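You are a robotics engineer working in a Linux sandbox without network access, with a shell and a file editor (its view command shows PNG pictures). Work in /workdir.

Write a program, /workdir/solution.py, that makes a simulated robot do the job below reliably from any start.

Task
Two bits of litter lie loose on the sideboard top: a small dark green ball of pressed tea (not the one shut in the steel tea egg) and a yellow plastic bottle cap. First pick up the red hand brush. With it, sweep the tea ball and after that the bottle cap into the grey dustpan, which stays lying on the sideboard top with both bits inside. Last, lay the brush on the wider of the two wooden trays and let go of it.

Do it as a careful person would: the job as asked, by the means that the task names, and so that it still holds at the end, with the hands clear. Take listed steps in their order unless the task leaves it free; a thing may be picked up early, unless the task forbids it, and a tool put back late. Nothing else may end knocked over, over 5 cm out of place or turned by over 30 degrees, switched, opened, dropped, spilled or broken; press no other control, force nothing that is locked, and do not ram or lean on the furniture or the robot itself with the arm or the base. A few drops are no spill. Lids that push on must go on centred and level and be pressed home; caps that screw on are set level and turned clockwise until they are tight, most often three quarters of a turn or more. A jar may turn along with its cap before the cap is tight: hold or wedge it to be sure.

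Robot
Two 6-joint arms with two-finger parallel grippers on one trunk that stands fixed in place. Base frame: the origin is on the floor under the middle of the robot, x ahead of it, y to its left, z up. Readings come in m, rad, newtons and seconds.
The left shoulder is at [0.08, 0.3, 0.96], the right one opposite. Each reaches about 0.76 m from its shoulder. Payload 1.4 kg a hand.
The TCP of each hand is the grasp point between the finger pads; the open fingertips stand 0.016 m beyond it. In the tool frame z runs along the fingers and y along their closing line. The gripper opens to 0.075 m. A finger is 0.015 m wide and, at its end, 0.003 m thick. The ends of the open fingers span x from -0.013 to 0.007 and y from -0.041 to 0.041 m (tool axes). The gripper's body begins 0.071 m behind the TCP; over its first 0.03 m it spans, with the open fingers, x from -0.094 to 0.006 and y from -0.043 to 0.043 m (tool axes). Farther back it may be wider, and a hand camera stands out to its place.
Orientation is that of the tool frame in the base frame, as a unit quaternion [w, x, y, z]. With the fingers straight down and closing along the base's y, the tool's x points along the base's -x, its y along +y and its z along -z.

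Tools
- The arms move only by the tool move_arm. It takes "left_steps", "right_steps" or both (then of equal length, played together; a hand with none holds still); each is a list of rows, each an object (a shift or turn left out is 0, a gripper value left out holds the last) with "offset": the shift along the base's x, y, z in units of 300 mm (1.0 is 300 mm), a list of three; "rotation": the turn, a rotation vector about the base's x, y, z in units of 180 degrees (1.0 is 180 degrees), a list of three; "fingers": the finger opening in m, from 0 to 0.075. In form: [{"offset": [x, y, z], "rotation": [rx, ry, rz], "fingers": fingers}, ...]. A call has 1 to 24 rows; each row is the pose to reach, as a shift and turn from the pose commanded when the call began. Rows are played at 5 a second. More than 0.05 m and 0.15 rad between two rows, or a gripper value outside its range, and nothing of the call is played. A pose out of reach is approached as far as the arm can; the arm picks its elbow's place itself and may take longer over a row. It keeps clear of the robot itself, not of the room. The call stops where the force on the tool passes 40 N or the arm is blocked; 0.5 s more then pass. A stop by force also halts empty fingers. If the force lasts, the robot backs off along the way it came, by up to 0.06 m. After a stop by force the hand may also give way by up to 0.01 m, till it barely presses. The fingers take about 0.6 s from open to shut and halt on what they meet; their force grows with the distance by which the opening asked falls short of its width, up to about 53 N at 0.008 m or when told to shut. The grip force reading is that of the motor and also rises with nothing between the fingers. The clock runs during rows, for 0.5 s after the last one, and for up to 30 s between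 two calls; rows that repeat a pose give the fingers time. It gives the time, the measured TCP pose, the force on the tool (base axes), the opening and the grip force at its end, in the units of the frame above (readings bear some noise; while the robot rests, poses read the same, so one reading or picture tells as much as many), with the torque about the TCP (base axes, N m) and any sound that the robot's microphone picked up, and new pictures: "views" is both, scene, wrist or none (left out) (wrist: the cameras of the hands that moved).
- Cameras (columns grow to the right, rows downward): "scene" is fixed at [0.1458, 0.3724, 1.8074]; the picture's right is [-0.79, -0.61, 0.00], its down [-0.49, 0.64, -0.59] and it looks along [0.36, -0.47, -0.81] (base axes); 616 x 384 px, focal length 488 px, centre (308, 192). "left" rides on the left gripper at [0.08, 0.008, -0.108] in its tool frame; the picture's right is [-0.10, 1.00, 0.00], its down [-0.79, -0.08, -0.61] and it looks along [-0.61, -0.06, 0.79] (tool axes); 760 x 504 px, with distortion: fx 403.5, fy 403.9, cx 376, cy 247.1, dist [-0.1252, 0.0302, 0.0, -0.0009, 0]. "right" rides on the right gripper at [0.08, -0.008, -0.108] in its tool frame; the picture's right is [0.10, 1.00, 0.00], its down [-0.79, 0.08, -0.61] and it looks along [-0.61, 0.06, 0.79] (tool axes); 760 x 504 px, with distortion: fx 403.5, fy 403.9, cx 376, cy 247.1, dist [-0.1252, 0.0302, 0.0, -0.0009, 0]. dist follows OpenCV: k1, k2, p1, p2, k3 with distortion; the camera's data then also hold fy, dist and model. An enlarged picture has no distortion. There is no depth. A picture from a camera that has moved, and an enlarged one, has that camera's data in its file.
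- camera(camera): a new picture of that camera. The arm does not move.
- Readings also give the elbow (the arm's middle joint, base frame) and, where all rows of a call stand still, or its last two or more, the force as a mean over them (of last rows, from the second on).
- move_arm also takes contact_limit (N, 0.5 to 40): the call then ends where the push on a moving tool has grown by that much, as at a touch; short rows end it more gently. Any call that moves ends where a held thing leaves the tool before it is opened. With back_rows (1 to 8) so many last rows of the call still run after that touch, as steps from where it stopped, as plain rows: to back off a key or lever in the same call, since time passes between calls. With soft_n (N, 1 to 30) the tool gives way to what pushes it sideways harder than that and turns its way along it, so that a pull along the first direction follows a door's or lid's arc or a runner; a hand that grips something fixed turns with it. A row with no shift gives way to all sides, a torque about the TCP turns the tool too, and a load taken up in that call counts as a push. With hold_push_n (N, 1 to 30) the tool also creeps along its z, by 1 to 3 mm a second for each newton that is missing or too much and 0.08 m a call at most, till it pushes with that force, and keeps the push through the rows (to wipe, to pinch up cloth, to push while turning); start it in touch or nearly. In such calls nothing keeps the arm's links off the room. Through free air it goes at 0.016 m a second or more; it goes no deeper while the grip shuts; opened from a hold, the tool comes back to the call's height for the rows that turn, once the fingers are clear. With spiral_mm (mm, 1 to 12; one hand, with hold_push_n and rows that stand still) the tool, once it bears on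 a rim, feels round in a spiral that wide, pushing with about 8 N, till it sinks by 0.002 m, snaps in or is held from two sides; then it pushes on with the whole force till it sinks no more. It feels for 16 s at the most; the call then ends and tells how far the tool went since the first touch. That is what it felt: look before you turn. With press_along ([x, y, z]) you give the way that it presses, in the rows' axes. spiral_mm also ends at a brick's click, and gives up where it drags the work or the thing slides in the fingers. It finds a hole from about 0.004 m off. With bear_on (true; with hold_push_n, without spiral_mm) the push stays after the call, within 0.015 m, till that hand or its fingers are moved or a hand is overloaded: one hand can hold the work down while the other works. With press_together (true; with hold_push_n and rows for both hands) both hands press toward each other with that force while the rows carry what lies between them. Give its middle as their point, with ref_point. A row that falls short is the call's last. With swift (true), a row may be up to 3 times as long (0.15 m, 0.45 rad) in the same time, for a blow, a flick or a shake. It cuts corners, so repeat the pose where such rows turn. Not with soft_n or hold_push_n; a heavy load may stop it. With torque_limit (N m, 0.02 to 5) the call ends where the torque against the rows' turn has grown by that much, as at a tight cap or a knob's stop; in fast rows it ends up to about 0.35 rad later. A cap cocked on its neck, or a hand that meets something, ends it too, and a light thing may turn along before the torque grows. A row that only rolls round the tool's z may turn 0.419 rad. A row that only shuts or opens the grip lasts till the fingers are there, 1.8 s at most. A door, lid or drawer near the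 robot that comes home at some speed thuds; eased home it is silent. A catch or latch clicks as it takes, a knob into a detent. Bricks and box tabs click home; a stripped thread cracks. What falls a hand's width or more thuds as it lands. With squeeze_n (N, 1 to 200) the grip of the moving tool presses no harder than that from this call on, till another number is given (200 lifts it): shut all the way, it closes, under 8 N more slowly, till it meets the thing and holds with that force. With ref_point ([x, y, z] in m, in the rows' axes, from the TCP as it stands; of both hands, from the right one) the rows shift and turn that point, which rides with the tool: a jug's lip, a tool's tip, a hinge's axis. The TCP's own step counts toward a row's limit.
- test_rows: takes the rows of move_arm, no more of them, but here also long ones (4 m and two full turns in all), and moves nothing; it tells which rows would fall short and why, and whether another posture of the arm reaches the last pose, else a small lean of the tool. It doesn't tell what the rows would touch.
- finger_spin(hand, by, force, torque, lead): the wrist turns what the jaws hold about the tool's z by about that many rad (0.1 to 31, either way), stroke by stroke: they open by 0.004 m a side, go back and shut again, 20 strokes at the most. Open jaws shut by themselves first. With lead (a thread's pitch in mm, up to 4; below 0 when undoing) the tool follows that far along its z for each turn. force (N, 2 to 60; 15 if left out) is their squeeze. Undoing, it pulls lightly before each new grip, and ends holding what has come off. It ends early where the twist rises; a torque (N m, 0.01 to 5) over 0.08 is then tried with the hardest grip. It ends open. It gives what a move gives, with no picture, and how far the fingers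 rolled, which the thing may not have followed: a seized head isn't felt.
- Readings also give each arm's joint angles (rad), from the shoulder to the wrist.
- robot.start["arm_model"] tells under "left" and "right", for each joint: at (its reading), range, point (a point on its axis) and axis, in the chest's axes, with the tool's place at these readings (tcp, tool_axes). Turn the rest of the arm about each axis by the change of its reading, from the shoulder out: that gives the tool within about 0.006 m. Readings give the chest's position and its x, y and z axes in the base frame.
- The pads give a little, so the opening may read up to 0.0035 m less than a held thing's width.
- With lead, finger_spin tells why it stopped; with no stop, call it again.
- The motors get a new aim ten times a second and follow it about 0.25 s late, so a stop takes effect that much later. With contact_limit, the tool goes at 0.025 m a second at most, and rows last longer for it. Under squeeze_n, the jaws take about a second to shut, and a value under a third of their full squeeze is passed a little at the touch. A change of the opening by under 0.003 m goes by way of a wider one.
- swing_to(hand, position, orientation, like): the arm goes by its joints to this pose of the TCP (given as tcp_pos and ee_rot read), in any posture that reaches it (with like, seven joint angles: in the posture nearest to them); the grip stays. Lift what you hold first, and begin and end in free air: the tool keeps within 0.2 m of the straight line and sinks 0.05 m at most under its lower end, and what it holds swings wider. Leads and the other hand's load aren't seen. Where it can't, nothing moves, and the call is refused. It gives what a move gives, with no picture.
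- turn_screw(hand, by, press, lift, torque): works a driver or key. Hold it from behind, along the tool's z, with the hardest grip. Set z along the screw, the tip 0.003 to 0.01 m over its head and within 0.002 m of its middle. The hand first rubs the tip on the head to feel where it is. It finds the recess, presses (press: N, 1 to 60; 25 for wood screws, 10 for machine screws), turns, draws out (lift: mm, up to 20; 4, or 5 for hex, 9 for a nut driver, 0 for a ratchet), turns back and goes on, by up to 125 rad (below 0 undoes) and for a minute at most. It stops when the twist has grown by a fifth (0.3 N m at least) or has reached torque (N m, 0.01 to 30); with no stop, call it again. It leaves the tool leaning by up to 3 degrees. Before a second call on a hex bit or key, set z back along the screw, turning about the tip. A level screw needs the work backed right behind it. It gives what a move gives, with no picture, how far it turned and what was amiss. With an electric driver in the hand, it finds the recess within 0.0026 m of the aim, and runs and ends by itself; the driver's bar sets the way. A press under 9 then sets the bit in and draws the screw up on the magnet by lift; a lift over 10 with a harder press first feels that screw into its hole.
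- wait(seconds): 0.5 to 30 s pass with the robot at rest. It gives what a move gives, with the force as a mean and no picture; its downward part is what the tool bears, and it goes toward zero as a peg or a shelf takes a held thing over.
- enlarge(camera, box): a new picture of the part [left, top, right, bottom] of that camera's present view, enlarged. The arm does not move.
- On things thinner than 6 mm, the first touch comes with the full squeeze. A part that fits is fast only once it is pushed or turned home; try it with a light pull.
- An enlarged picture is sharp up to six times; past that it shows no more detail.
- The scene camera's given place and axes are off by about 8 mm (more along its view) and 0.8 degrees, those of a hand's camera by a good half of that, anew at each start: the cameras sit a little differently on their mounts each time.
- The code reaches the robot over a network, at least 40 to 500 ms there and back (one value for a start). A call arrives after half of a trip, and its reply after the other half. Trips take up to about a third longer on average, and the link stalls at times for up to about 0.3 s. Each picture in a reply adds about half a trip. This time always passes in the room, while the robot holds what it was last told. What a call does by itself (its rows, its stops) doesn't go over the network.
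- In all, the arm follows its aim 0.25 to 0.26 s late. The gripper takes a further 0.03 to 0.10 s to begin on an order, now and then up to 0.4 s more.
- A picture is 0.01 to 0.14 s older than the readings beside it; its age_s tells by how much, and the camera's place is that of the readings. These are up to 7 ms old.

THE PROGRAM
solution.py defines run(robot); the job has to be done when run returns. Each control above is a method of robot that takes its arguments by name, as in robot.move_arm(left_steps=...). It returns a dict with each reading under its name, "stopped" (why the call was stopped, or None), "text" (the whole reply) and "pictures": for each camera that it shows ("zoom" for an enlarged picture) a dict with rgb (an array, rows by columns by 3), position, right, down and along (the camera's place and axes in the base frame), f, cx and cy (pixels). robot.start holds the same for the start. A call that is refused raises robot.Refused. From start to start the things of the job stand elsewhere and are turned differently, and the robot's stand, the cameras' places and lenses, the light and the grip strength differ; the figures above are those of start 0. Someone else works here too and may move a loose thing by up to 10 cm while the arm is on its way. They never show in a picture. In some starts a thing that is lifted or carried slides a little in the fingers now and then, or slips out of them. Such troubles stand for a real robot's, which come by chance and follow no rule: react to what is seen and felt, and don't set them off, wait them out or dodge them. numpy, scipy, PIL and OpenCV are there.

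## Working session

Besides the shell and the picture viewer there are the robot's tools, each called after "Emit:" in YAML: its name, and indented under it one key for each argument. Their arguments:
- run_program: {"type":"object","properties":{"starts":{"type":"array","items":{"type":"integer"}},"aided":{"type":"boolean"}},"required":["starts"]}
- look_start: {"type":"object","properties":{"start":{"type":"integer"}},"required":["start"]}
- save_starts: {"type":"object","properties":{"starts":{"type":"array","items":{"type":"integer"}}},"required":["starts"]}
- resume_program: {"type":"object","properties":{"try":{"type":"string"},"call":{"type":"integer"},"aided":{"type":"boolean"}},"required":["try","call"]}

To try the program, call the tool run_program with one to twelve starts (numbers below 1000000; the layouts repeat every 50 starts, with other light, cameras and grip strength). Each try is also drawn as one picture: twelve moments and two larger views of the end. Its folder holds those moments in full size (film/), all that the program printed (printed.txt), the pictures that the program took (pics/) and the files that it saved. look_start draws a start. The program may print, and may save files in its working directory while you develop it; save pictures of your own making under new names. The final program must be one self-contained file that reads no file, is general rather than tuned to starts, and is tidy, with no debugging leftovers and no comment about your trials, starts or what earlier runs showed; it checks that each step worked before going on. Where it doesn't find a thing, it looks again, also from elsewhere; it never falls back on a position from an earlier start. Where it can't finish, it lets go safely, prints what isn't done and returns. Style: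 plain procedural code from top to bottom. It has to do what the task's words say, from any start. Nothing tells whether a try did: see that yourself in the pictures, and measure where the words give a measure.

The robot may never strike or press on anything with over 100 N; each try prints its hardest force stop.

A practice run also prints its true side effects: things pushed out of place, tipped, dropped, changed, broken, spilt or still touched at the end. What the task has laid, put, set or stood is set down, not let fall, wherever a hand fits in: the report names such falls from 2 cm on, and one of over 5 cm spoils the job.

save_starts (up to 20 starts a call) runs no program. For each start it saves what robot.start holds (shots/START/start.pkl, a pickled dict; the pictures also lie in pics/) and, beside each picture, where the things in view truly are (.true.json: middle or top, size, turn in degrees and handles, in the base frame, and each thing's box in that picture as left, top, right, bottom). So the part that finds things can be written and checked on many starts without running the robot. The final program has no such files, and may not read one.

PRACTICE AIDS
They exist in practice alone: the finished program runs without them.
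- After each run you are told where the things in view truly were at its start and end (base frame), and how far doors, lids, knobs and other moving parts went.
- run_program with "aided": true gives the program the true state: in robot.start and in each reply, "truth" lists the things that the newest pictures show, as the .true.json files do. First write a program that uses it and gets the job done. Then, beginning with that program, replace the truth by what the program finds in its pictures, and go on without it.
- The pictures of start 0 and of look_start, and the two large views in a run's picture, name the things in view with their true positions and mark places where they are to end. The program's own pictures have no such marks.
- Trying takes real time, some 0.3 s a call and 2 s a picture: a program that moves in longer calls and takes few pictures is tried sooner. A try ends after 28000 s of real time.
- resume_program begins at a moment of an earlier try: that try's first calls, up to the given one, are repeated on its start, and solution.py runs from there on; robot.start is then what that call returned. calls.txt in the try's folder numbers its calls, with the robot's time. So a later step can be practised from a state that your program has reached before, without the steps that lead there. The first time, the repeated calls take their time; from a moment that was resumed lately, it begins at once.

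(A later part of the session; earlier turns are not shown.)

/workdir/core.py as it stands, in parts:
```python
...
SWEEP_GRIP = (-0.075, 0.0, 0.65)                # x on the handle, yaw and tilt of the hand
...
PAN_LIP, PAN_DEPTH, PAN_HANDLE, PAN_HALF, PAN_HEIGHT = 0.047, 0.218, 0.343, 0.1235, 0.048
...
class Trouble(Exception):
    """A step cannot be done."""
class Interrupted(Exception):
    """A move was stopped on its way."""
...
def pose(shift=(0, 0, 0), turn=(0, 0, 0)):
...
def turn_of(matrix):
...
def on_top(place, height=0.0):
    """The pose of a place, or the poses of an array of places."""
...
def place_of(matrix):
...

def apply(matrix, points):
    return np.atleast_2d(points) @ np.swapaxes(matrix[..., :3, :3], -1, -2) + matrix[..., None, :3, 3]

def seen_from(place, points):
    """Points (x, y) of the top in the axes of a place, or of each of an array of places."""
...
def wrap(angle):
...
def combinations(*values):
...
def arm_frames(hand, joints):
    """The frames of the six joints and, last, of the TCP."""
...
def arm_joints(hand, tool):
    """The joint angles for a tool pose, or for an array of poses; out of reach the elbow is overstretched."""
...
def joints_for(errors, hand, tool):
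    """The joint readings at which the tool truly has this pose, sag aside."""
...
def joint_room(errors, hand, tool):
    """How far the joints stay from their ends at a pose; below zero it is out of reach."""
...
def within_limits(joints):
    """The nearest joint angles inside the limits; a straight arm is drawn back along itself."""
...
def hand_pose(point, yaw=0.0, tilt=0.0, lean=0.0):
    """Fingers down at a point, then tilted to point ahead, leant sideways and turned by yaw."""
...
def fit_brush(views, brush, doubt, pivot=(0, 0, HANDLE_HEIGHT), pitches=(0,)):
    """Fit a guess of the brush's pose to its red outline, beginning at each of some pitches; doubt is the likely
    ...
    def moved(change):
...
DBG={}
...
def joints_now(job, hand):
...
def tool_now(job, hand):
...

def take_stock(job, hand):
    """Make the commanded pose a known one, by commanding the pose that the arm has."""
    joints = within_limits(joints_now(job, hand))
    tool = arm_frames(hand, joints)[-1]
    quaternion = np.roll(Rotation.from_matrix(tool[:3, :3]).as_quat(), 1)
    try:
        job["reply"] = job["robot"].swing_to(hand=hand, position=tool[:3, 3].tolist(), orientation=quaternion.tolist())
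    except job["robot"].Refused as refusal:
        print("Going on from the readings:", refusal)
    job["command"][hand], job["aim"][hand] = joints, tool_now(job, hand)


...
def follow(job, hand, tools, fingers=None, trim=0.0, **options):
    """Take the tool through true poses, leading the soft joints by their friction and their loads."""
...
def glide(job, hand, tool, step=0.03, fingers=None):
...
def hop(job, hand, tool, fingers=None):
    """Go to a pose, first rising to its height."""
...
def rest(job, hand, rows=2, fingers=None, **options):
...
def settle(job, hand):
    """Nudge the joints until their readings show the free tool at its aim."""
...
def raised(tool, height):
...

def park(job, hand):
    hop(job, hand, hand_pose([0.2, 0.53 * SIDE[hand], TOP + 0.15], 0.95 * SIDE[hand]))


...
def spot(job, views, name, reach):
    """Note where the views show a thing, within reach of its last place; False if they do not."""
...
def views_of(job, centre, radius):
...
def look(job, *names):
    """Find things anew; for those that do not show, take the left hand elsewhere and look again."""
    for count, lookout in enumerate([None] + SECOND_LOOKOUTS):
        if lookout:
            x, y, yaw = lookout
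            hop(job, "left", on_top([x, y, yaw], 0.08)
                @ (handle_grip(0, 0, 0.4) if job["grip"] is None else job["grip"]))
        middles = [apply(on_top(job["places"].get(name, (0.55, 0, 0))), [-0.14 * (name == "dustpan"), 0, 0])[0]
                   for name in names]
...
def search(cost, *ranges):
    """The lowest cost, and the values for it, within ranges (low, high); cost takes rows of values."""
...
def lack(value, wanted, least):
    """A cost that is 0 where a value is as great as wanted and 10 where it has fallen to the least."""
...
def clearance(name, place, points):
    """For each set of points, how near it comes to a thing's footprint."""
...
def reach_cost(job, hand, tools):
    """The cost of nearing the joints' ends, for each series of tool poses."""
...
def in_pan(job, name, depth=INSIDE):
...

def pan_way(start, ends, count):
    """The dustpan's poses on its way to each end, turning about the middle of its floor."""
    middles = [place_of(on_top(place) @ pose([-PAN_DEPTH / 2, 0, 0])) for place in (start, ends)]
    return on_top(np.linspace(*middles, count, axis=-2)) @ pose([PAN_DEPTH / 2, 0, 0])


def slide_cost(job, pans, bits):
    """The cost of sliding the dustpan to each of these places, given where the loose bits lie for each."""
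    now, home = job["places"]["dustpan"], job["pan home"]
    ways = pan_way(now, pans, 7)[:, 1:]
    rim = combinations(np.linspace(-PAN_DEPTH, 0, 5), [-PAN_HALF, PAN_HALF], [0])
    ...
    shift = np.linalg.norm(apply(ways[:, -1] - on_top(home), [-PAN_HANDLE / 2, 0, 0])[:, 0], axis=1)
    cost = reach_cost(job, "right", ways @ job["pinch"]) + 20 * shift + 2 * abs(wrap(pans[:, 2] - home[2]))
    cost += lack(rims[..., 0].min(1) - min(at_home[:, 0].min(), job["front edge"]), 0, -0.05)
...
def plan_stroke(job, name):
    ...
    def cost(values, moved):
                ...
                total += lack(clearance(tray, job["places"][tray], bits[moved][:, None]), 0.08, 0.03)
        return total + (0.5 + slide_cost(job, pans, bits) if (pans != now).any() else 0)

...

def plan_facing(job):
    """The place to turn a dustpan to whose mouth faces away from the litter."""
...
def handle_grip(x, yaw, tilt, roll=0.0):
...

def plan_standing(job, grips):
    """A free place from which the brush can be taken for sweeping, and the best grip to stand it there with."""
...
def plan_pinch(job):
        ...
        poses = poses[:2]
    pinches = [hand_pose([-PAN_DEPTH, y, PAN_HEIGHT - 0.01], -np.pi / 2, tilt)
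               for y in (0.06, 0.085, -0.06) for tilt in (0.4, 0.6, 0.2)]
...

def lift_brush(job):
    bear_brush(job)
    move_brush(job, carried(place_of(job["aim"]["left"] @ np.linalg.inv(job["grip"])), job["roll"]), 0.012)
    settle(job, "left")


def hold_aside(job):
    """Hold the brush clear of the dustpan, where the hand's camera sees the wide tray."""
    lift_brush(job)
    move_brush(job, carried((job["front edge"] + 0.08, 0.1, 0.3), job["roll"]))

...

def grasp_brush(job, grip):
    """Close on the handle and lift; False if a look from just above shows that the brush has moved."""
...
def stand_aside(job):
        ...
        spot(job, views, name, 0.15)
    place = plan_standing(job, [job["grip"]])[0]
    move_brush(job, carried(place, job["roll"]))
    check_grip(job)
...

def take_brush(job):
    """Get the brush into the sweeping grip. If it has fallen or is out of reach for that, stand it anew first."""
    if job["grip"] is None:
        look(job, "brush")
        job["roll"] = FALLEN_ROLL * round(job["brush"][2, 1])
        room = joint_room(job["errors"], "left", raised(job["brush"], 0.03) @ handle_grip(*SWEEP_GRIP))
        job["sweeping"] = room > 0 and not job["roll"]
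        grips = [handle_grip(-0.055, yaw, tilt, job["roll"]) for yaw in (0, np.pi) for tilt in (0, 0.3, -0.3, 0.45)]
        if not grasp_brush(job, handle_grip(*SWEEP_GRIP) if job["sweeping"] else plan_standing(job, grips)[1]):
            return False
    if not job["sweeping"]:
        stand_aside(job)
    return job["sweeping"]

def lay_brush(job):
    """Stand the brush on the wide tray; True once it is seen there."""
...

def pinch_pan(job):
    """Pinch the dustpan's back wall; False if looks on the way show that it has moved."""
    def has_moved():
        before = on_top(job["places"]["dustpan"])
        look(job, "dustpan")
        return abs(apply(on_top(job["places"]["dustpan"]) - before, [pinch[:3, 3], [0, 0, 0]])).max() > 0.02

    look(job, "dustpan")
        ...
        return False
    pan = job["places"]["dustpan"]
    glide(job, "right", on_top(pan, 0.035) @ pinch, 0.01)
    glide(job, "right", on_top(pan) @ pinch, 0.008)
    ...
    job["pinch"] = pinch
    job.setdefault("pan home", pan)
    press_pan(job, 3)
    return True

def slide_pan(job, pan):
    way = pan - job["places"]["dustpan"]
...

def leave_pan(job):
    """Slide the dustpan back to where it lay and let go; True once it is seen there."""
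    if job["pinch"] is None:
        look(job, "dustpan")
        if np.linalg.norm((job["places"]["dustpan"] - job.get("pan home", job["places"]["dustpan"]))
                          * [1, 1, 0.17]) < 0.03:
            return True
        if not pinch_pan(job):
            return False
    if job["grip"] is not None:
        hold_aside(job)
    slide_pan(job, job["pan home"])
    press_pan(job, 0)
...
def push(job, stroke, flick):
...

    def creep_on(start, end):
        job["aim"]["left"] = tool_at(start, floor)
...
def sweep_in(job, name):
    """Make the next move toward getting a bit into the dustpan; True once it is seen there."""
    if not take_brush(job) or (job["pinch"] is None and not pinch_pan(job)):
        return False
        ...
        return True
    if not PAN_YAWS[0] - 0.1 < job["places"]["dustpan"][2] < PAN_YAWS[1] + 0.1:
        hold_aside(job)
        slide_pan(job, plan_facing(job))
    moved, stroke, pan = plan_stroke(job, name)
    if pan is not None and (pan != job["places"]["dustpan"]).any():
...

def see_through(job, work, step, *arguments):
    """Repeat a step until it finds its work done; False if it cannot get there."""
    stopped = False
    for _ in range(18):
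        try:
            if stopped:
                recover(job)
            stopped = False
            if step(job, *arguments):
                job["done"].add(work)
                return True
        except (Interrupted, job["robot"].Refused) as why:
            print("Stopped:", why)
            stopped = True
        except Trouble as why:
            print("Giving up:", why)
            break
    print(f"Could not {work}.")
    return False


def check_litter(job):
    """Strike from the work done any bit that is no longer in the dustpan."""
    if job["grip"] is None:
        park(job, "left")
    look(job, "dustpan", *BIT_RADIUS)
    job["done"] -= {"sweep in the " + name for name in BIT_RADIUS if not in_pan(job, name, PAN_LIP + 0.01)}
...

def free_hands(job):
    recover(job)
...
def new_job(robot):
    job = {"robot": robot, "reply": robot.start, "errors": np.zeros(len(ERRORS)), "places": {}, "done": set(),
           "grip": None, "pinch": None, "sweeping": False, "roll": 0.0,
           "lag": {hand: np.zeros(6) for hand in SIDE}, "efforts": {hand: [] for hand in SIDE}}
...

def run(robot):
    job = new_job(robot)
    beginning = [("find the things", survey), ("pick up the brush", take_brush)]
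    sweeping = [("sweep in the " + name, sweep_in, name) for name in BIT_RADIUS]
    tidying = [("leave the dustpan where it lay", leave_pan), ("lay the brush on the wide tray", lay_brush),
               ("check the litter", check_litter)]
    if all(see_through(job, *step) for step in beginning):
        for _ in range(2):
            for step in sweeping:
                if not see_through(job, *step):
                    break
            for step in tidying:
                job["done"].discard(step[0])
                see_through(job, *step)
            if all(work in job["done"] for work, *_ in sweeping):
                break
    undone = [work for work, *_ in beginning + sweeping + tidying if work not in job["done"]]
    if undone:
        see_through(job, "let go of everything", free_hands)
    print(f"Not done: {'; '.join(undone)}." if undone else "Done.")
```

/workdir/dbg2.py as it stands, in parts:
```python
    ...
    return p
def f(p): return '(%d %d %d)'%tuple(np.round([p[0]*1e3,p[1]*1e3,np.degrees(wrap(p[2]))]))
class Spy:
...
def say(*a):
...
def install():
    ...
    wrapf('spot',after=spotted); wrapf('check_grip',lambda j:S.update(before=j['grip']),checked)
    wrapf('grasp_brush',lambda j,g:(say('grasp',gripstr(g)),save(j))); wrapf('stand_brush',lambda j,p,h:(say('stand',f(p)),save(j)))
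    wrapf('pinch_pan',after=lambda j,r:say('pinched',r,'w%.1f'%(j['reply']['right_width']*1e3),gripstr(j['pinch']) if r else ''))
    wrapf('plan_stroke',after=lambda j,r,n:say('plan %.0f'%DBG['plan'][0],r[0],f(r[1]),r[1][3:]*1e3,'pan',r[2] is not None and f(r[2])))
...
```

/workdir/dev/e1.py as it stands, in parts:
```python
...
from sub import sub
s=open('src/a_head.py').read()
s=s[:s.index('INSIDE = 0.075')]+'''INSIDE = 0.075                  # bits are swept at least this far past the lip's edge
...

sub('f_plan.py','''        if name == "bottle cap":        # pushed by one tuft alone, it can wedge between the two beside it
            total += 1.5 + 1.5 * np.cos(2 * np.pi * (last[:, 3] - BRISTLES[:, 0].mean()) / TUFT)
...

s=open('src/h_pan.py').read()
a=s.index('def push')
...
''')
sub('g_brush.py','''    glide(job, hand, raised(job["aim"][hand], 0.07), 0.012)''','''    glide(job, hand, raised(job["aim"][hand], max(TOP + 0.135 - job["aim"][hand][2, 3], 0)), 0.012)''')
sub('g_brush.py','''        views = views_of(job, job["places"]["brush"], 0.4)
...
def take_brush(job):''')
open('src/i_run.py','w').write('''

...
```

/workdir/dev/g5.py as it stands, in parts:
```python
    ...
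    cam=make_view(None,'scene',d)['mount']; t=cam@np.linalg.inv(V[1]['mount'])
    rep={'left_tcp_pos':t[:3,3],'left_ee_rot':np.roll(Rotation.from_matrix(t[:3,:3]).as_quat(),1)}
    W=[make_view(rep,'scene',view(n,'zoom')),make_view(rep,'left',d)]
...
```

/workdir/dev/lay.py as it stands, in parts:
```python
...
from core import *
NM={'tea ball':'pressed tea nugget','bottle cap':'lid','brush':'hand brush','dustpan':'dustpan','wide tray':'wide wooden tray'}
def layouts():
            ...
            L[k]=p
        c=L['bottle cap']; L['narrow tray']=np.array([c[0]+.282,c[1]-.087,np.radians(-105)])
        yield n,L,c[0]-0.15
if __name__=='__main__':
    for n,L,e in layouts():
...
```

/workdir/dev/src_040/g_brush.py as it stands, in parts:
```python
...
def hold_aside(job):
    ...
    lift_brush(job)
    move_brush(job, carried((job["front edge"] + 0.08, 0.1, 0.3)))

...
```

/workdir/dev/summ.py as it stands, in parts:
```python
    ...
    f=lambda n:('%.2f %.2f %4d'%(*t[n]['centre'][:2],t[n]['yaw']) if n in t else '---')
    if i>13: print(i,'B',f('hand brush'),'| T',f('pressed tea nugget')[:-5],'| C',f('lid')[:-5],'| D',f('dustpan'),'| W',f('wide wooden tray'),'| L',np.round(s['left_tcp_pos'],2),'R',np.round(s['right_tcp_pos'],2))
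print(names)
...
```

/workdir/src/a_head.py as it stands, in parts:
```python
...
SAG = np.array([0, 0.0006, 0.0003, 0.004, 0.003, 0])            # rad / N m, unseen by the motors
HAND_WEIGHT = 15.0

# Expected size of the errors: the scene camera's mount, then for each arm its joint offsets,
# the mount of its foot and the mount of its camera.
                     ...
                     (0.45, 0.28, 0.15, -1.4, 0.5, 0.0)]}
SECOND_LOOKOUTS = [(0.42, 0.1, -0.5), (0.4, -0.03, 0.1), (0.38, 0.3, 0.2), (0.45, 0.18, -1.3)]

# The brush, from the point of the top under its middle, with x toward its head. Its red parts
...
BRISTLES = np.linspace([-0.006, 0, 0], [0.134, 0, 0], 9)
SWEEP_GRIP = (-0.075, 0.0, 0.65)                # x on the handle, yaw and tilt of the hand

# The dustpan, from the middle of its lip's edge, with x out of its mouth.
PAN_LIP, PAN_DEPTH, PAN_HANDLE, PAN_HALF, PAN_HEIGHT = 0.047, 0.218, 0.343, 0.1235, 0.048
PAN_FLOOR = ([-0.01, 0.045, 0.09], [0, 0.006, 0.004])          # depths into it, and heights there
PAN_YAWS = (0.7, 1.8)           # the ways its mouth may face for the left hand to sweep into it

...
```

```bash
cd /workdir
cd dev; cat > x1.py <<'E'
from lay import *
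np.set_printoptions(suppress=True,precision=2,linewidth=200)
E=np.zeros(42)
def grip(x,yaw,tilt): return pose([x,0,.061 if x<0 else .057])@hand_pose([0,0,0],yaw,tilt)
ends=combinations(np.arange(.38,.58,.03),np.arange(0,.22,.04),np.arange(-1.8,1.31,.1))
sw=handle_grip(*SWEEP_GRIP); ok=np.minimum(joint_room(E,'left',on_top(ends)@sw),joint_room(E,'left',carried(ends)@sw))>.05
for title,G in (('handle',[(-.055,y,t) for y in(0,np.pi) for t in(0,.3,-.3,.45)]),('+head',[(x,y,t) for x in(-.055,.04) for y in(0,np.pi) for t in(0,.2,.4,.6,-.2,-.4)])):
    R=[np.where(ok,np.minimum(joint_room(E,'left',on_top(ends)@grip(*g)),joint_room(E,'left',carried(ends)@grip(*g))),-9) for g in G]
    print(title)
    for x,y in((.4,.1),(.5,.1),(.55,.1),(.62,.1),(.55,0),(.45,.3),(.58,.3)):
        out='%.2f %.2f '%(x,y)
        for yaw in range(-180,180,20):
            P=np.array([x,y,np.radians(yaw)])
            if joint_room(E,'left',on_top(P,.03)@sw)>0: out+='    . '; continue
            r=[min(joint_room(E,'left',on_top(P)@grip(*g)),joint_room(E,'left',carried(P-[.02,0,0])@grip(*g)),np.percentile(q,95)) for g,q in zip(G,R)]
            out+=' %4d%s'%(max(r)*100,'hH'[G[np.argmax(r)][0]>0])
        print(out)
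E
python x1.py
```

```text
handle
0.40 0.10     3h    3h   10h   13h    .     .     .     .     .     .     .     .    11h    7h    3h    3h    3h    3h
0.50 0.10   -46h  -32h    2h   -5h    4h    .     .     .     .     .     .     .    -9h   -1h  -16h  -44h  -47h  -48h
0.55 0.10   -72h  -44h  -47h  -51h  -41h    .     .     .     .     .     .     .   -54h  -50h  -46h  -47h  -81h  -82h
0.62 0.10   -91h  -93h  -97h -101h  -97h  -50h    .     .     .     .     .   -48h  -96h -101h  -97h  -93h  -91h -111h
0.55 0.00   -78h  -81h  -85h  -89h  -53h    .     .     .     .     .     .   -60h  -88h  -84h  -80h  -77h  -99h  -91h
0.45 0.30     3h    3h    3h    3h   10h    .     .     .     .     .     .     .     .     .    10h    3h    3h    3h
0.58 0.30   -74h  -73h  -42h  -39h  -43h  -40h    .     .     .     .     .     .     .   -40h  -43h  -39h  -42h  -73h
+head
0.40 0.10    -2h    2h   10h   17h    .     .     .     .     .     .     .     .    17h    9H    0h   -2h   -2h   -2h
0.50 0.10   -15h  -15h    3h   -1h   16H    .     .     .     .     .     .     .    -4H    3h   -1H  -15h  -15h  -15h
0.55 0.10   -24H  -24H  -26H  -47h  -35H    .     .     .     .     .     .     .   -43H  -44H  -20H  -32H  -24H  -24H
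0.62 0.10   -43H  -32H  -62H  -96h  -90H  -43h    .     .     .     .     .   -41h  -89H  -96h  -61H  -29H  -43H  -43H
0.55 0.00   -43H  -36H  -70H  -87H  -49h    .     .     .     .     .     .   -58h  -85h  -61H  -26H  -43H  -43H  -43H
0.45 0.30    -2h   -2h    0h    8h   17h    .     .     .     .     .     .     .     .     .    17h    8h    0h   -2h
0.58 0.30   -24H  -24H  -24H   -7h  -38h  -23H    .     .     .     .     .     .     .   -23H  -38h   -7h  -24H  -24H
```

```bash
cd /workdir/dev; cat > x2.py <<'E'
from lay import *
E=np.zeros(42)
W={'back':[(-PAN_DEPTH,y,np.pi/2) for y in(.07,-.07)],'side':[(-.18,y,0) for y in(PAN_HALF,-PAN_HALF)]}
def pl(x,y,yaw): yaw=np.atleast_1d(yaw); return np.c_[x+.109*np.cos(yaw),y+.109*np.sin(yaw),yaw]
Y=np.arange(-150,226,15)
for title,walls in(('back',W['back']),('back+side',W['back']+W['side'])):
    G=[hand_pose([x,y,PAN_HEIGHT-.01],yaw+f,t) for x,y,yaw in walls for f in(0,np.pi) for t in(0,.2,.4,.6)]
    print(title.ljust(11),' '.join('%4d'%y for y in Y))
    for x,y in((.45,-.35),(.54,-.39),(.56,-.46),(.6,-.3),(.62,-.45),(.68,-.3),(.5,-.52)):
        out='%.2f %.2f '%(x,y)
        for y0 in Y:
            ys=np.arange(y0,90+np.sign(90.1-y0),5*np.sign(90.1-y0)); P=on_top(pl(x,y,np.radians(ys))); best=0
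            for g in G:
                ok=(joint_room(E,'right',P@g)>0)&(joint_room(E,'right',pose([-.015,0,.04])@P@g)>-.1); best=max(best,np.argmin(np.r_[ok,0]))
            out+=' %4d'%ys[best-1] if best else '    -'
        print(out)
E
python x2.py
```

```text
back        -150 -135 -120 -105  -90  -75  -60  -45  -30  -15    0   15   30   45   60   75   90  105  120  135  150  165  180  195  210  225
0.45 -0.35    15   15   15   20   20   25   25   25   90   90   90   90   90   90   90   90   90   90   90   90   90   90  175  175  175  175
0.54 -0.39   -10   -5    0    5   10   10   15   20   70   90   90   90   90   90   90   90   90   90   90    -    -    -    -    -  210  210
0.56 -0.46     -  -10   -5    0    0    5    5   20   85   90   90   90   90   90   90   90   90   90    -    -    -    -    -    -    -  215
0.60 -0.30     -    -    0    5   10   15   15   20   25   80   90   90   90   90   90   90   90   90   90    -    -    -    -    -    -    -
0.62 -0.45     -    -  -20  -20  -10   -5    0    5   35   85   90   90   90   90   90   90   90    -    -    -    -    -    -    -    -    -
0.68 -0.30     -    -    -  -15  -15  -15  -15  -15  -15  -15    -   90   90   90   90   90   90   90    -    -    -    -    -    -    -    -
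0.50 -0.52   -20  -15  -10   -5   -5    0    5   50   90   90   90   90   90   90   90   90   90   90    -    -    -    -    -  195  195  195
back+side   -150 -135 -120 -105  -90  -75  -60  -45  -30  -15    0   15   30   45   60   75   90  105  120  135  150  165  180  195  210  225
0.45 -0.35    15   15   15   60   65   90   90   90   90   90   90   90   90   90   90   90   90   90   90   90   90   90   90   90   90   90
0.54 -0.39   -10   -5    0   25   35   35   35   85   90   90   90   90   90   90   90   90   90   90   90   90   90   90   90  155  155  155
0.56 -0.46   -85  -10   -5   20   20   20   20   80   85   90   90   90   90   90   90   90   90   90   90   90   90  165  165  165  165  165
0.60 -0.30   -75  -70    0    5   30   30   30   30   90   90   90   90   90   90   90   90   90   90   90   90   90   90    -  190  190  190
0.62 -0.45   -95  -85  -20   -5    5    5    5    5   70   85   90   90   90   90   90   90   90   90   90   90    -    -    -  195  195  195
0.68 -0.30     -    -  -90  -15  -15   10   10   10   10   10   80   90   90   90   90   90   90   90   90    -    -    -    -    -    -    -
0.50 -0.52   -20  -15   10   15   15   15   70   75   90   90   90   90   90   90   90   90   90   90   90   90   90   90  145  145  145  145
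```

```bash
cd /workdir; cat > /tmp/e.py <<'E'
import sys,re; sys.path.insert(0,'/workdir/dev')
from sub import sub
def fn(f,name,new):
    p='/workdir/src/'+f; s=open(p).read(); m=re.search(r'^def %s\(.*?(?=^\S|\Z)'%name,s[:]+'',re.S|re.M)
    i=s.index('def %s('%name); m=re.search(r'\n\n\n(?=\S)',s[i:]); j=i+m.start()+1 if m else len(s)
    open(p,'w').write(s[:i]+new.lstrip('\n')+s[j:])
open('/workdir/dev/sub.py','a').write('''
def fn(f,name,new):
    import re
    p='/workdir/src/'+f; s=open(p).read(); i=s.index('\\ndef %s('%name)+1; m=re.search(r'\\n\\n\\n(?=\\S)',s[i:]); j=i+m.start()+1 if m else len(s)
    open(p,'w').write(s[:i]+new.lstrip('\\n')+s[j:] if new else s[:i-2]+s[j:])
''')

# ---- motion
sub('d_motion.py','''def take_stock(job, hand):
    """Make the commanded pose a known one, by commanding the pose that the arm has."""
    joints = within_limits(joints_now(job, hand))
    tool = arm_frames(hand, joints)[-1]
    quaternion = np.roll(Rotation.from_matrix(tool[:3, :3]).as_quat(), 1)
    try:
        job["reply"] = job["robot"].swing_to(hand=hand, position=tool[:3, 3].tolist(), orientation=quaternion.tolist())
    except job["robot"].Refused as refusal:
        print("Going on from the readings:", refusal)
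    job["command"][hand], job["aim"][hand] = joints, tool_now(job, hand)
''','''def take_stock(job):
    """Make both arms' commanded poses known ones, by commanding the poses that they have."""
    for hand in SIDE:
        joints = within_limits(joints_now(job, hand))
        tool = arm_frames(hand, joints)[-1]
        quaternion = np.roll(Rotation.from_matrix(tool[:3, :3]).as_quat(), 1).tolist()
        try:
            job["reply"] = job["robot"].swing_to(hand=hand, position=tool[:3, 3].tolist(), orientation=quaternion)
        except job["robot"].Refused as refusal:
            print("Going on from the readings:", refusal)
        job["command"][hand], job["aim"][hand] = joints, tool_now(job, hand)
''')
sub('d_motion.py','take_stock(job, hand)\n            raise','take_stock(job)\n            raise')
sub('e_survey.py','        park(job, hand)\n        take_stock(job, hand)\n','        park(job, hand)\n    take_stock(job)\n')

# ---- pan planning
fn('f_plan.py','pan_way','''
def pan_way(start, ends, count):
    """The dustpan's poses on its way to each end, turning about the middle of its floor."""
    first, last = (place_of(on_top(place) @ pose([-PAN_DEPTH / 2, 0, 0])) for place in (start, ends))
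    return on_top(np.linspace(first, first + wrap(last - first), count, axis=-2)) @ pose([PAN_DEPTH / 2, 0, 0])
''')
sub('f_plan.py','''def slide_cost(job, pans, bits):
    """The cost of sliding the dustpan to each of these places, given where the loose bits lie for each."""
    now, home = job["places"]["dustpan"], job["pan home"]
''','''def slide_cost(job, pans, bits, home, pinch):
    """The cost of sliding the dustpan, pinched at its home, to each place, given where the loose bits lie for each."""
    now = job["places"]["dustpan"]
''')
sub('f_plan.py','ways @ job["pinch"])','ways @ pinch)')
sub('f_plan.py','slide_cost(job, pans, bits) if','slide_cost(job, pans, bits, *job["pan holds"][-1]) if')
fn('f_plan.py','plan_facing','''
def plan_turning(job):
    """The place and the pinch that turn the dustpan's mouth farthest toward the litter."""
    now = job["places"]["dustpan"]
    loose = {bit: job["places"][bit][None, :2] for bit in BIT_RADIUS if not in_pan(job, bit, PAN_LIP)}
    start = np.r_[apply(on_top(now), [-PAN_DEPTH / 2, 0, 0])[0, :2], wrap(now[2] - 0.8) + 0.8]
    ranges = np.c_[start - [0.28, 0.28, 2.5], start + [0.28, 0.28, 2.5]]

    def cost(pans, pinch):
        above = on_top(np.stack(np.broadcast_arrays(now, pans), 1) - [SLACK, 0, 0], 0.04)
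        return (slide_cost(job, pans, loose, now, pinch) + reach_cost(job, "right", above @ pinch)
                + reach_cost(job, "right", on_top([now]) @ pinch) + 20 * np.maximum(abs(pans[:, 2] - 1.4), 0.15))

    walls = [(-PAN_DEPTH, y, np.pi / 2) for y in (0.07, -0.07)] + [(-0.18, y, 0) for y in (PAN_HALF, -PAN_HALF)]
    pinches = [hand_pose([x, y, PINCH_HEIGHT], yaw + flip, tilt)
               for x, y, yaw in walls for flip in (0, np.pi) for tilt in (0, 0.25, 0.5)]
    pinches.sort(key=lambda pinch: -joint_room(job["errors"], "right", on_top(now) @ pinch))
    plans = [(*search(lambda pans: cost(pans, pinch), *ranges), pinch) for pinch in pinches[:12]]
    DBG['plan']=[p[0] for p in plans]
    return min(plans, key=lambda plan: plan[0])[1:]
''')
sub('f_plan.py','[-PAN_DEPTH, y, PAN_HEIGHT - 0.01]','[-PAN_DEPTH, y, PINCH_HEIGHT]')
sub('a_head.py','PAN_YAWS = (0.7','PINCH_HEIGHT = PAN_HEIGHT - 0.01\nPAN_YAWS = (0.7')
sub('a_head.py','HAND_WEIGHT = 15.0\n','HAND_WEIGHT = 15.0\nSLACK = 0.02                    # how far short a hand may fall of a pose in free air\n')

# ---- pan handling
sub('h_pan.py','''def pinch_pan(job):
    """Pinch the dustpan's back wall; False''','''def pinch_pan(job, pinch):
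    """Pinch a wall of the dustpan; False''')
sub('h_pan.py','''    look(job, "dustpan")
    pan, pinch = job["places"]["dustpan"], plan_pinch(job)
''','''    pan = job["places"]["dustpan"]
''')
sub('h_pan.py','    job.setdefault("pan home", pan)\n','')
fn('h_pan.py','slide_pan','''
def pan_distance(job, place):
    """How far the dustpan is from a place, counting a turn by the way that its corners go."""
    return np.linalg.norm(wrap(place - job["places"]["dustpan"]) * [1, 1, 0.2])


def slide_pan(job, pan):
    press_pan(job, 1)
    follow(job, "right", pan_way(job["places"]["dustpan"], pan, 3 + int(pan_distance(job, pan) / 0.009)) @ job["pinch"])
    settle(job, "right")
    job["places"]["dustpan"] = place_of(tool_now(job, "right") @ np.linalg.inv(job["pinch"]))
    press_pan(job, 3)


def put_pan(job, pan):
    """Slide the dustpan to a place and let go of it."""
    if job["grip"] is not None:
        hold_aside(job)
    slide_pan(job, pan)
    press_pan(job, 0)
    let_go(job, "right")


def hold_pan(job):
    """Take hold of the dustpan for sweeping, or first turn its mouth toward the litter; True once it is held."""
    if job["pinch"] is None:
        look(job, "dustpan")
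        facing = PAN_YAWS[0] - 0.1 < job["places"]["dustpan"][2] < PAN_YAWS[1] + 0.2
        if not facing:
            look(job, *BIT_RADIUS)
        turned, pinch = (None, plan_pinch(job)) if facing else plan_turning(job)
        if pinch_pan(job, pinch):
            job["pan holds"].append((job["places"]["dustpan"], pinch))
            if not facing:
                put_pan(job, turned)
    return job["pinch"] is not None
''')
fn('h_pan.py','leave_pan','''
def leave_pan(job):
    """Take the dustpan back, hold by hold, to where it lay; True once it is seen lying there."""
    holds = job["pan holds"]
    if job["pinch"] is None:
        look(job, "dustpan")
        while holds and pan_distance(job, holds[-1][0]) < 0.03:
            holds.pop()
    if holds and (job["pinch"] is not None or pinch_pan(job, holds[-1][1])):
        put_pan(job, holds[-1][0])
    return not holds
''')
sub('h_pan.py','(job["pinch"] is None and not pinch_pan(job))','not hold_pan(job)')
sub('h_pan.py','''    if not PAN_YAWS[0] - 0.1 < job["places"]["dustpan"][2] < PAN_YAWS[1] + 0.1:
        hold_aside(job)
        slide_pan(job, plan_facing(job))
''','')
sub('i_run.py','"sweeping": False, "roll": 0.0,','"pan holds": [], "sweeping": False,')

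# ---- brush
sub('b_geom.py','def apply(matrix','''def roll_of(matrix):
    return np.arctan2(matrix[2, 1], matrix[2, 2])


def apply(matrix''')
fn('f_plan.py','handle_grip','''
def rolled(angle):
    """A turn about the brush's handle."""
    return pose([0, 0, HANDLE_HEIGHT], [angle, 0, 0]) @ pose([0, 0, -HANDLE_HEIGHT])


def handle_grip(x, yaw, tilt, roll=0.0):
    """The tool's pose, in the brush's frame, for a grip from above on the handle of a brush that has this roll."""
    axis = pose([x, 0, HANDLE_HEIGHT - 0.075 * (x + 0.07)], [-0.95 * roll, 0, 0])
    return axis @ hand_pose([0, 0, 0.003 if roll else -0.002], yaw, tilt)
''')
fn('f_plan.py','plan_standing','''
def plan_standing(job, grip):
    """The cost of standing the brush anew with a grip, and the free place for it: one from which the brush
    can be taken for sweeping or, failing that, turned further."""
    brush = job["brush"]

    def cost(places):
        ends = np.stack([on_top(places), carried(places)], 1)
        axis = apply(ends[:, 0], np.linspace([-0.14, 0, 0], [0.14, 0, 0], 15))
        twists = [joints_for(job["errors"], "left", end @ grip)[..., 5] for end in (brush, ends[:, 0])]
        total = 10 * np.linalg.norm(places[:, :2] - brush[:2, 3], axis=1) + abs(twists[1] - twists[0])
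        standing, sweeping, *turning = (reach_cost(job, "left", ends @ tool) for tool in (
            grip, handle_grip(*SWEEP_GRIP), handle_grip(TURN_GRIP, 0, 0), handle_grip(TURN_GRIP, np.pi, 0)))
        total += standing + np.minimum(sweeping, 10 + 5 * abs(places[:, 2]) + np.minimum(*turning))
        total += lack(axis[:, 6:, 0].min(1) - job["front edge"], 0.06, 0.01)
        total += lack(max(0.3, brush[1, 3]) - axis[:, 6:, 1].max(1), 0, -0.03)
        for name in FOOTPRINTS.keys() & job["places"].keys():
            total += lack(clearance(name, job["places"][name], axis if name == "dustpan" else axis[:, 6:]), 0.045, 0.02)
        return total

    return search(cost, (0.3, 0.65), (-0.1, 0.36), (-np.pi, np.pi))


def plan_grasp(job):
    """Whether the brush can be taken for sweeping as it is, the grip to take it with, and how far the hand
    has to lean about the handle to reach it."""
    brush = job["brush"]
    roll = FALLEN_ROLL * round(roll_of(brush) / FALLEN_ROLL)
    if not roll and joint_room(job["errors"], "left", raised(brush, 0.03) @ handle_grip(*SWEEP_GRIP)) > 0:
        return True, handle_grip(*SWEEP_GRIP), 0
    plans = []
    for yaw, tilt in combinations((0, np.pi), (0, 0.3, -0.3, 0.55)):
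        grip = handle_grip(TURN_GRIP, yaw, tilt, roll)
        standing = plan_standing(job, grip)[0]
        for lean in [0] if roll else np.linspace(-0.3, 0.3, 7):
            starts = np.array([brush @ rolled(lean), carried(place_of(brush) - [SLACK, 0, 0], roll + lean)])
            plans.append((standing + reach_cost(job, "left", starts @ grip) + 30 * abs(lean), False, grip, lean))
    DBG['plan']=[min(p[0] for p in plans)]
    return min(plans, key=lambda plan: plan[0])[1:]
''')
sub('a_head.py','yaw and tilt of the hand\n','yaw and tilt of the hand\nTURN_GRIP = -0.055                              # x on the handle for turning the brush round\n')
fn('g_brush.py','lift_brush','''
def lift_brush(job):
    brush = job["aim"]["left"] @ np.linalg.inv(job["grip"])
    bear_brush(job)
    move_brush(job, carried(place_of(brush), roll_of(brush)), 0.012)
    settle(job, "left")
''')
sub('g_brush.py','0.1, 0.3), job["roll"]))','0.1, 0.3)))')
fn('g_brush.py','grasp_brush','''
def grasp_brush(job, grip, lean):
    """Close on the handle and lift; False if a look from just above shows that the brush has moved."""
    brush, ends, leaning = job["brush"], [[-0.1, 0, 0], [0.1, 0, 0]], rolled(lean) @ grip
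    hop(job, "left", raised(brush @ leaning, 0.08), fingers=0.075)
    glide(job, "left", raised(brush @ leaning, 0.045), 0.015)
    if (not spot(job, views_of(job, brush[:2, 3], 0.25), "brush", 0.15)
            or abs(apply(job["brush"] - brush, ends)).max() > 0.02):
        return False
    glide(job, "left", job["brush"] @ leaning, 0.008, fingers=0.06)
    settle(job, "left")
    rest(job, "left", 5, fingers=0.0)
    if not 0.015 < job["reply"]["left_width"] < 0.03:
        raise Interrupted("the fingers missed the handle")
    tool, doubt = tool_now(job, "left"), np.array([0.003, 0.002, 0.003, 0.005 + abs(lean) / 4, 0.01, 0.005])
    brush, _ = fit_brush(views_of(job, brush[:2, 3], 0.2), tool @ np.linalg.inv(grip), doubt, grip[:3, 3])
    job["grip"] = job["seat"] = np.linalg.inv(brush) @ tool
    lift_brush(job)
    check_grip(job)
    return True
''')
sub('g_brush.py','''plan_standing(job, [job["grip"]])[0]
    move_brush(job, carried(place, job["roll"]))''','''plan_standing(job, job["grip"])[1]
    move_brush(job, carried(place))''')
fn('g_brush.py','take_brush','''
def take_brush(job):
    """Get the brush into the sweeping grip. If it has fallen or is out of reach for that, stand it anew first."""
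    if job["grip"] is None:
        look(job, "brush")
        job["sweeping"], grip, lean = plan_grasp(job)
        if not grasp_brush(job, grip, lean):
            return False
    if not job["sweeping"]:
        stand_aside(job)
    return job["sweeping"]
''')
E
python /tmp/e.py; sh dev/build.sh; grep -n '"roll"\|pan home\|plan_facing' core.py; python -c "import core"
```

```text
(no output)
```

```bash
cd /workdir; cat > /tmp/e.py <<'E'
import sys,re; sys.path.insert(0,'/workdir/dev')
from sub import sub,fn
sub('h_pan.py','''    job["places"]["dustpan"] = place_of(tool_now(job, "right") @ np.linalg.inv(job["pinch"]))
''','''    change = tool_now(job, "right") @ np.linalg.inv(on_top(job["places"]["dustpan"]) @ job["pinch"])
    for name in ["dustpan"] + [bit for bit in BIT_RADIUS if in_pan(job, bit, 0)]:
        job["places"][name] = place_of(change @ on_top(job["places"][name]))
''')
sub('a_head.py','''SECOND_LOOKOUTS = [(0.42, 0.1, -0.5), (0.4, -0.03, 0.1), (0.38, 0.3, 0.2), (0.45, 0.18, -1.3)]
''','''# For further looks: places to take the left and the right hand over.
SECOND_LOOKOUTS = [((0.42, 0.1, -0.5), (0.48, -0.38, 0.0)), ((0.4, -0.03, 0.1), (0.3, -0.55, -0.3)),
                   ((0.38, 0.3, 0.2), (0.42, -0.22, 0.0)), ((0.45, 0.18, -1.3), (0.45, -0.52, 0.9))]
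''')
sub('e_survey.py','take the left hand elsewhere','take the hands elsewhere')
sub('e_survey.py','''    for count, lookout in enumerate([None] + SECOND_LOOKOUTS):
        if lookout:
            x, y, yaw = lookout
            hop(job, "left", on_top([x, y, yaw], 0.08)
                @ (handle_grip(0, 0, 0.4) if job["grip"] is None else job["grip"]))
''','''    bare_hand = handle_grip(0, 0, 0.4)
    for count, (left, right) in enumerate([(None, None)] + SECOND_LOOKOUTS):
        if right and job["pinch"] is None:
            hop(job, "right", on_top(right, 0.09) @ bare_hand)
        if left:
            hop(job, "left", on_top(left, 0.08) @ (bare_hand if job["grip"] is None else job["grip"]))
''')
fn('i_run.py','see_through','''
def see_through(job, work, step, *arguments):
    """Repeat a step until it finds its work done; False if it cannot get there."""
    job["done"].discard(work)
    stopped, stops = False, 0
    for _ in range(18):
        try:
            if stopped:
                recover(job)
            if stops > 4:
                raise Trouble("stopped too often")
            stopped = False
            if step(job, *arguments):
                job["done"].add(work)
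                return True
        except (Interrupted, job["robot"].Refused) as why:
            print("Stopped:", why)
            stopped, stops = True, stops + 1
        except Trouble as why:
            print("Giving up:", why)
            break
    print(f"Could not {work}.")
    return False
''')
sub('i_run.py','''    if job["grip"] is None:
        park(job, "left")
    look(job, "dustpan", *BIT''','''    look(job, "dustpan", *BIT''')
fn('i_run.py','free_hands','''
def clear_hands(job):
    """Set down whatever is still held and take both hands away."""
    recover(job)
    if job["grip"] is not None:
        stand_aside(job)
    for hand in SIDE:
        park(job, hand)
    return True
''')
fn('i_run.py','run','''
def run(robot):
    job = new_job(robot)
    beginning = [("find the things", survey), ("pick up the brush", take_brush)]
    sweeping = [("sweep in the " + name, sweep_in, name) for name in BIT_RADIUS]
    checking = [("leave the dustpan where it lay", leave_pan), ("check the litter", check_litter)]
    laying, clearing = ("lay the brush on the wide tray", lay_brush), ("take the hands clear", clear_hands)
    if all(see_through(job, *step) for step in beginning):
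        for _ in range(2):
            swept = all(see_through(job, *step) for step in sweeping)
            for step in checking:
                see_through(job, *step)
            if not swept or all(work in job["done"] for work, *_ in sweeping):
                break
        see_through(job, *laying)
    see_through(job, *clearing)
    undone = [work for work, *_ in (*beginning, *sweeping, *checking, laying, clearing) if work not in job["done"]]
    print(f"Not done: {'; '.join(undone)}." if undone else "Done.")
''')
sub('dbg2.py',"wrapf('grasp_brush',lambda j,g:(say('grasp',gripstr(g)),save(j)))","wrapf('grasp_brush',lambda j,g,l:(say('grasp',gripstr(g),'lean %.1f'%l),save(j)))")
sub('dbg2.py',"wrapf('pinch_pan',after=lambda j,r:","wrapf('put_pan',lambda j,p:say('put',f(p))); wrapf('pinch_pan',after=lambda j,r,p:")
E
python /tmp/e.py; sh dev/build.sh; cat > dev/mock.py <<'E'
"""kinematic stand-in for robot and cameras, to test planning and flow: mock.py L [n..] | R first count"""
import os; os.environ['OMP_NUM_THREADS']=os.environ['OPENBLAS_NUM_THREADS']='1'
from lay import *
import core,time,io,contextlib
np.set_printoptions(suppress=True,precision=0,linewidth=200)
W={}; E0=np.zeros(42); inv=np.linalg.inv; real=dict(vars(core))
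def note(k,v): 
    if v>W['bad'].get(k,(0,))[0]: W['bad'][k]=(v,W['where'])
def caller():
    f=sys._getframe(2)
    while f.f_code.co_name in('follow','glide','hop','move_brush','creep','creep_on','press_pan'): f=f.f_back
    return f.f_code.co_name
RIM=np.r_[combinations(np.linspace(-PAN_DEPTH,0,12),[-PAN_HALF,PAN_HALF],[0]),combinations([-PAN_DEPTH,0],np.linspace(-PAN_HALF,PAN_HALF,12),[0])]
def follow(job,hand,tools,fingers=None,trim=0,**o):
    W['where']=caller()
    if 'insist_on_reach' in real: core.insist_on_reach(job,hand,tools)
    P=W['P']
    for t in tools:
        a=arm_frames(hand,within_limits(arm_joints(hand,t)))[-1]; W[hand]=a; job['aim'][hand]=t; low='low' if t[2,3]<TOP+.075 else 'high'
        note('miss '+low,np.linalg.norm((a-t)[:3,3])*1e3); note('ang '+low,np.degrees(np.linalg.norm(turn_of(inv(a)@t))))
        body=[[0,0,0],[-.04,0,-.09],[-.044,0,-.17],[.08,0,-.108]]
        note('hands',130-1e3*np.linalg.norm(apply(W['left'],body)[:,None]-apply(W['right'],body),axis=2).min())
        if hand=='left' and W['grip'] is not None:
            B=W['brush']=a@inv(W['grip']); b=apply(B,BRISTLES); note('deep',(TOP-.004-b[:,2].min())*1e3)
            for k,h in(('wide tray',.02),('narrow tray',.02),('tea ball',.022),('bottle cap',.015)):
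                if (b[:,2]<TOP+h).any() and k!=W.get('pushing') and not(k=='wide tray' and W['laying']): note('brush-'+k,(.01-clearance(k,P[k],b[b[:,2]<TOP+h]))*1e3)
            x,y=seen_from(P['dustpan'],b); note('brush-wall',1e3*np.max((abs(abs(y)-PAN_HALF)<.01)*(x<0)*(x>-PAN_DEPTH)*(TOP+np.interp(-x,[0,.047,.165],[0,.018,.048])-b[:,2])))
        if hand=='right' and W['pinch'] is not None:
            new=place_of(a@inv(W['pinch']))
            for k in W['in']: P[k]=place_of(on_top(new)@inv(on_top(P['dustpan']))@on_top(P[k]))
            P['dustpan']=new; r=apply(on_top(new),RIM); note('overhang',(W['e']+.05-apply(on_top(new),[-.15,0,0])[0,0])*1e3)
            for k in(*TRAYS,*BIT_RADIUS):
                if k not in W['in']: note('pan-'+k,-clearance(k,P[k],r)*1e3)
def rest(job,hand,rows=2,fingers=None,**o):
    if fingers is None: return
    if hand=='left':
        if fingers==0: W['grip']=sys._getframe(1).f_locals['grip']; W['log']+='G%d'%round(sys._getframe(1).f_locals['lean']*10)
        elif W['grip'] is not None: W['grip']=None; W['brush']=on_top(place_of(W['brush']))
    else: W['pinch']=inv(on_top(W['P']['dustpan']))@W['right'] if fingers==0 else None; W['log']+=' P%d'%np.degrees(W['P']['dustpan'][2]) if fingers==0 else ''
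    job['reply'][hand+'_width']=fingers or (.021 if hand=='left' else .003)
def spot(job,views,name,reach):
    if name=='brush': job['brush']=W['brush']; job['places'][name]=place_of(W['brush'])
    else: job['places'][name]=W['P'][name].copy()
    return True
def push(job,stroke,flick):
    k=W['pushing']=min(BIT_RADIUS,key=lambda k:np.linalg.norm(W['P'][k][:2]-stroke[:2])); real['push'](job,stroke,flick); W['pushing']=None
    W['P'][k]=place_of(on_top(stroke[:3])@pose([0,-stroke[4],0])); W['log']+=' %s%d'%(k[0],core.DBG['plan'][0])
    if in_pan({'places':W['P']},k,.05): W['in'].add(k); W['P'][k]=place_of(on_top(W['P'][k])@pose([0,-.03,0]))
def lay(job): W['laying']=True; return real['lay_brush'](job)
def new_job(robot):
    job=real['new_job'](robot); W.update(job['aim']); return job
class R:
    class Refused(Exception): pass
def go(L,e):
    W.clear(); W.update(P={k:v.copy() for k,v in L.items()},e=e,brush=L.get('pose',on_top(L['brush'])),grip=None,pinch=None,bad={},log='',laying=False); W['in']=set()
    R.start={'left_tcp_pos':[.3,.3,.886],'right_tcp_pos':[.3,-.3,.886],'left_ee_rot':[0,0,1,0],'right_ee_rot':[0,0,1,0],'left_width':.075}
    vars(core).update(follow=follow,rest=rest,spot=spot,push=push,lay_brush=lay,new_job=new_job,settle=lambda j,h:0,calm=lambda j,h:0,views_of=lambda *a:[],
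        tool_now=lambda j,h:W[h] if h in W else real['tool_now'](j,h),creep=lambda j,h,t:follow(j,h,t),find_front_edge=lambda v:e,
        calibrate=lambda j:[core.park(j,h) for h in SIDE],fit_brush=lambda v,b,*a:(b,200))
    o=io.StringIO()
    with contextlib.redirect_stdout(o): core.run(R)
    lim={'miss low':6,'miss high':30,'ang low':5,'ang high':12}
    bad=['%s %d %s'%(k,*v) for k,v in W['bad'].items() if v[0]>lim.get(k,1.5)]; off=np.linalg.norm(wrap(W['P']['dustpan']-L['dustpan'])*[1,1,.2])
    return '%s | %s %s%s'%(W['log'],'; '.join(bad),o.getvalue().replace('Done.\n','').replace('\n',' ')[:150],' PAN OFF' if off>.01 else '')
def random_layout(n):
    r=np.random.default_rng(n); A=list(layouts()); _,L,e=A[r.integers(len(A))]; cy=L['bottle cap'][1]
    while 1:
        yaw=r.uniform(-np.pi,np.pi); L['dustpan']=place_of(on_top([e+r.uniform(.1,.23),cy-r.uniform(.2,.33),yaw])@pose([.1715,0,0])); rim=apply(on_top(L['dustpan']),RIM)
        if rim[:,0].min()>e-.02 and min(clearance('dustpan',L['dustpan'],L[k][None]) for k in BIT_RADIUS)>.04 and clearance('narrow tray',L['narrow tray'],np.r_[rim,apply(on_top(L['dustpan']),[-.34,0,0])])>.02: break
    while 1:
        L['brush']=np.array([e+r.uniform(.02,.24),r.uniform(0,.32),r.uniform(-np.pi,np.pi)]); ax=apply(on_top(L['brush']),np.linspace([-.14,0,0],[.14,0,0],15))
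        if ax[6:,0].min()>e and ax[6:,1].max()<cy+.45 and min(clearance(k,L[k],ax) for k in FOOTPRINTS if k in L)>.04: return L,e
if __name__=='__main__':
    f=lambda p:'%d %d %d'%(p[0]*1e3,p[1]*1e3,np.degrees(p[2])); a=list(map(int,sys.argv[2:]))
    jobs=[x for x in layouts() if x[0] in a] if sys.argv[1]=='L' else [(n,*random_layout(n)) for n in (range(*a) if sys.argv[1]=='R' else a)]
    for n,L,e in jobs: print(n,'br',f(L['brush']),'|',go(L,e),flush=True)
E
cd dev; time (python mock.py L 36 41 14 40 4 > /tmp/a.txt 2>&1 & python mock.py L 44 22 29 45 19 > /tmp/b.txt 2>&1; wait); cat /tmp/a.txt /tmp/b.txt
```

```text
4 br 410 305 -73 | G0 P90 t2 b3 | miss high 37 lay_brush; pan-narrow tray 4 slide_pan 
14 br 454 205 124 | G0G0 P-3 P71 t4 t1 b4 P71 | miss high 37 lay_brush 
36 br 431 155 -56 | G0 P-93 P50 t19 b12 P50 | miss low 6 pinch_pan; miss high 38 lay_brush 
40 br 532 140 88 | G-1G0 P90 b10 t4 b4 | miss high 36 lay_brush; pan-narrow tray 4 pinch_pan 
41 br 551 103 -177 | G3G0 P90 t5 t2 b4 b2 | miss high 31 lift_brush; pan-narrow tray 4 slide_pan 
19 br 488 299 -82 | G0G0 P90 b8 t2 b5 | miss high 37 lay_brush; pan-narrow tray 4 slide_pan 
22 br 410 255 -92 | G0 P0 P71 b12 t3 b1 P71 | miss high 36 grasp_brush 
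29 br 451 306 -80 | G0 P3 P71 t1 b2 P71 | miss high 37 lay_brush 
44 br 445 118 83 | G0G0 P-89 P53 t9 t3 b7 P53 | miss high 37 lay_brush 
45 br 517 158 76 | G-1G0 P90 t4 b4 | miss high 52 let_go; ang high 13 grasp_brush; pan-narrow tray 4 pinch_pan 
real	1m9.606s
user	2m10.614s
sys	0m6.738s
```

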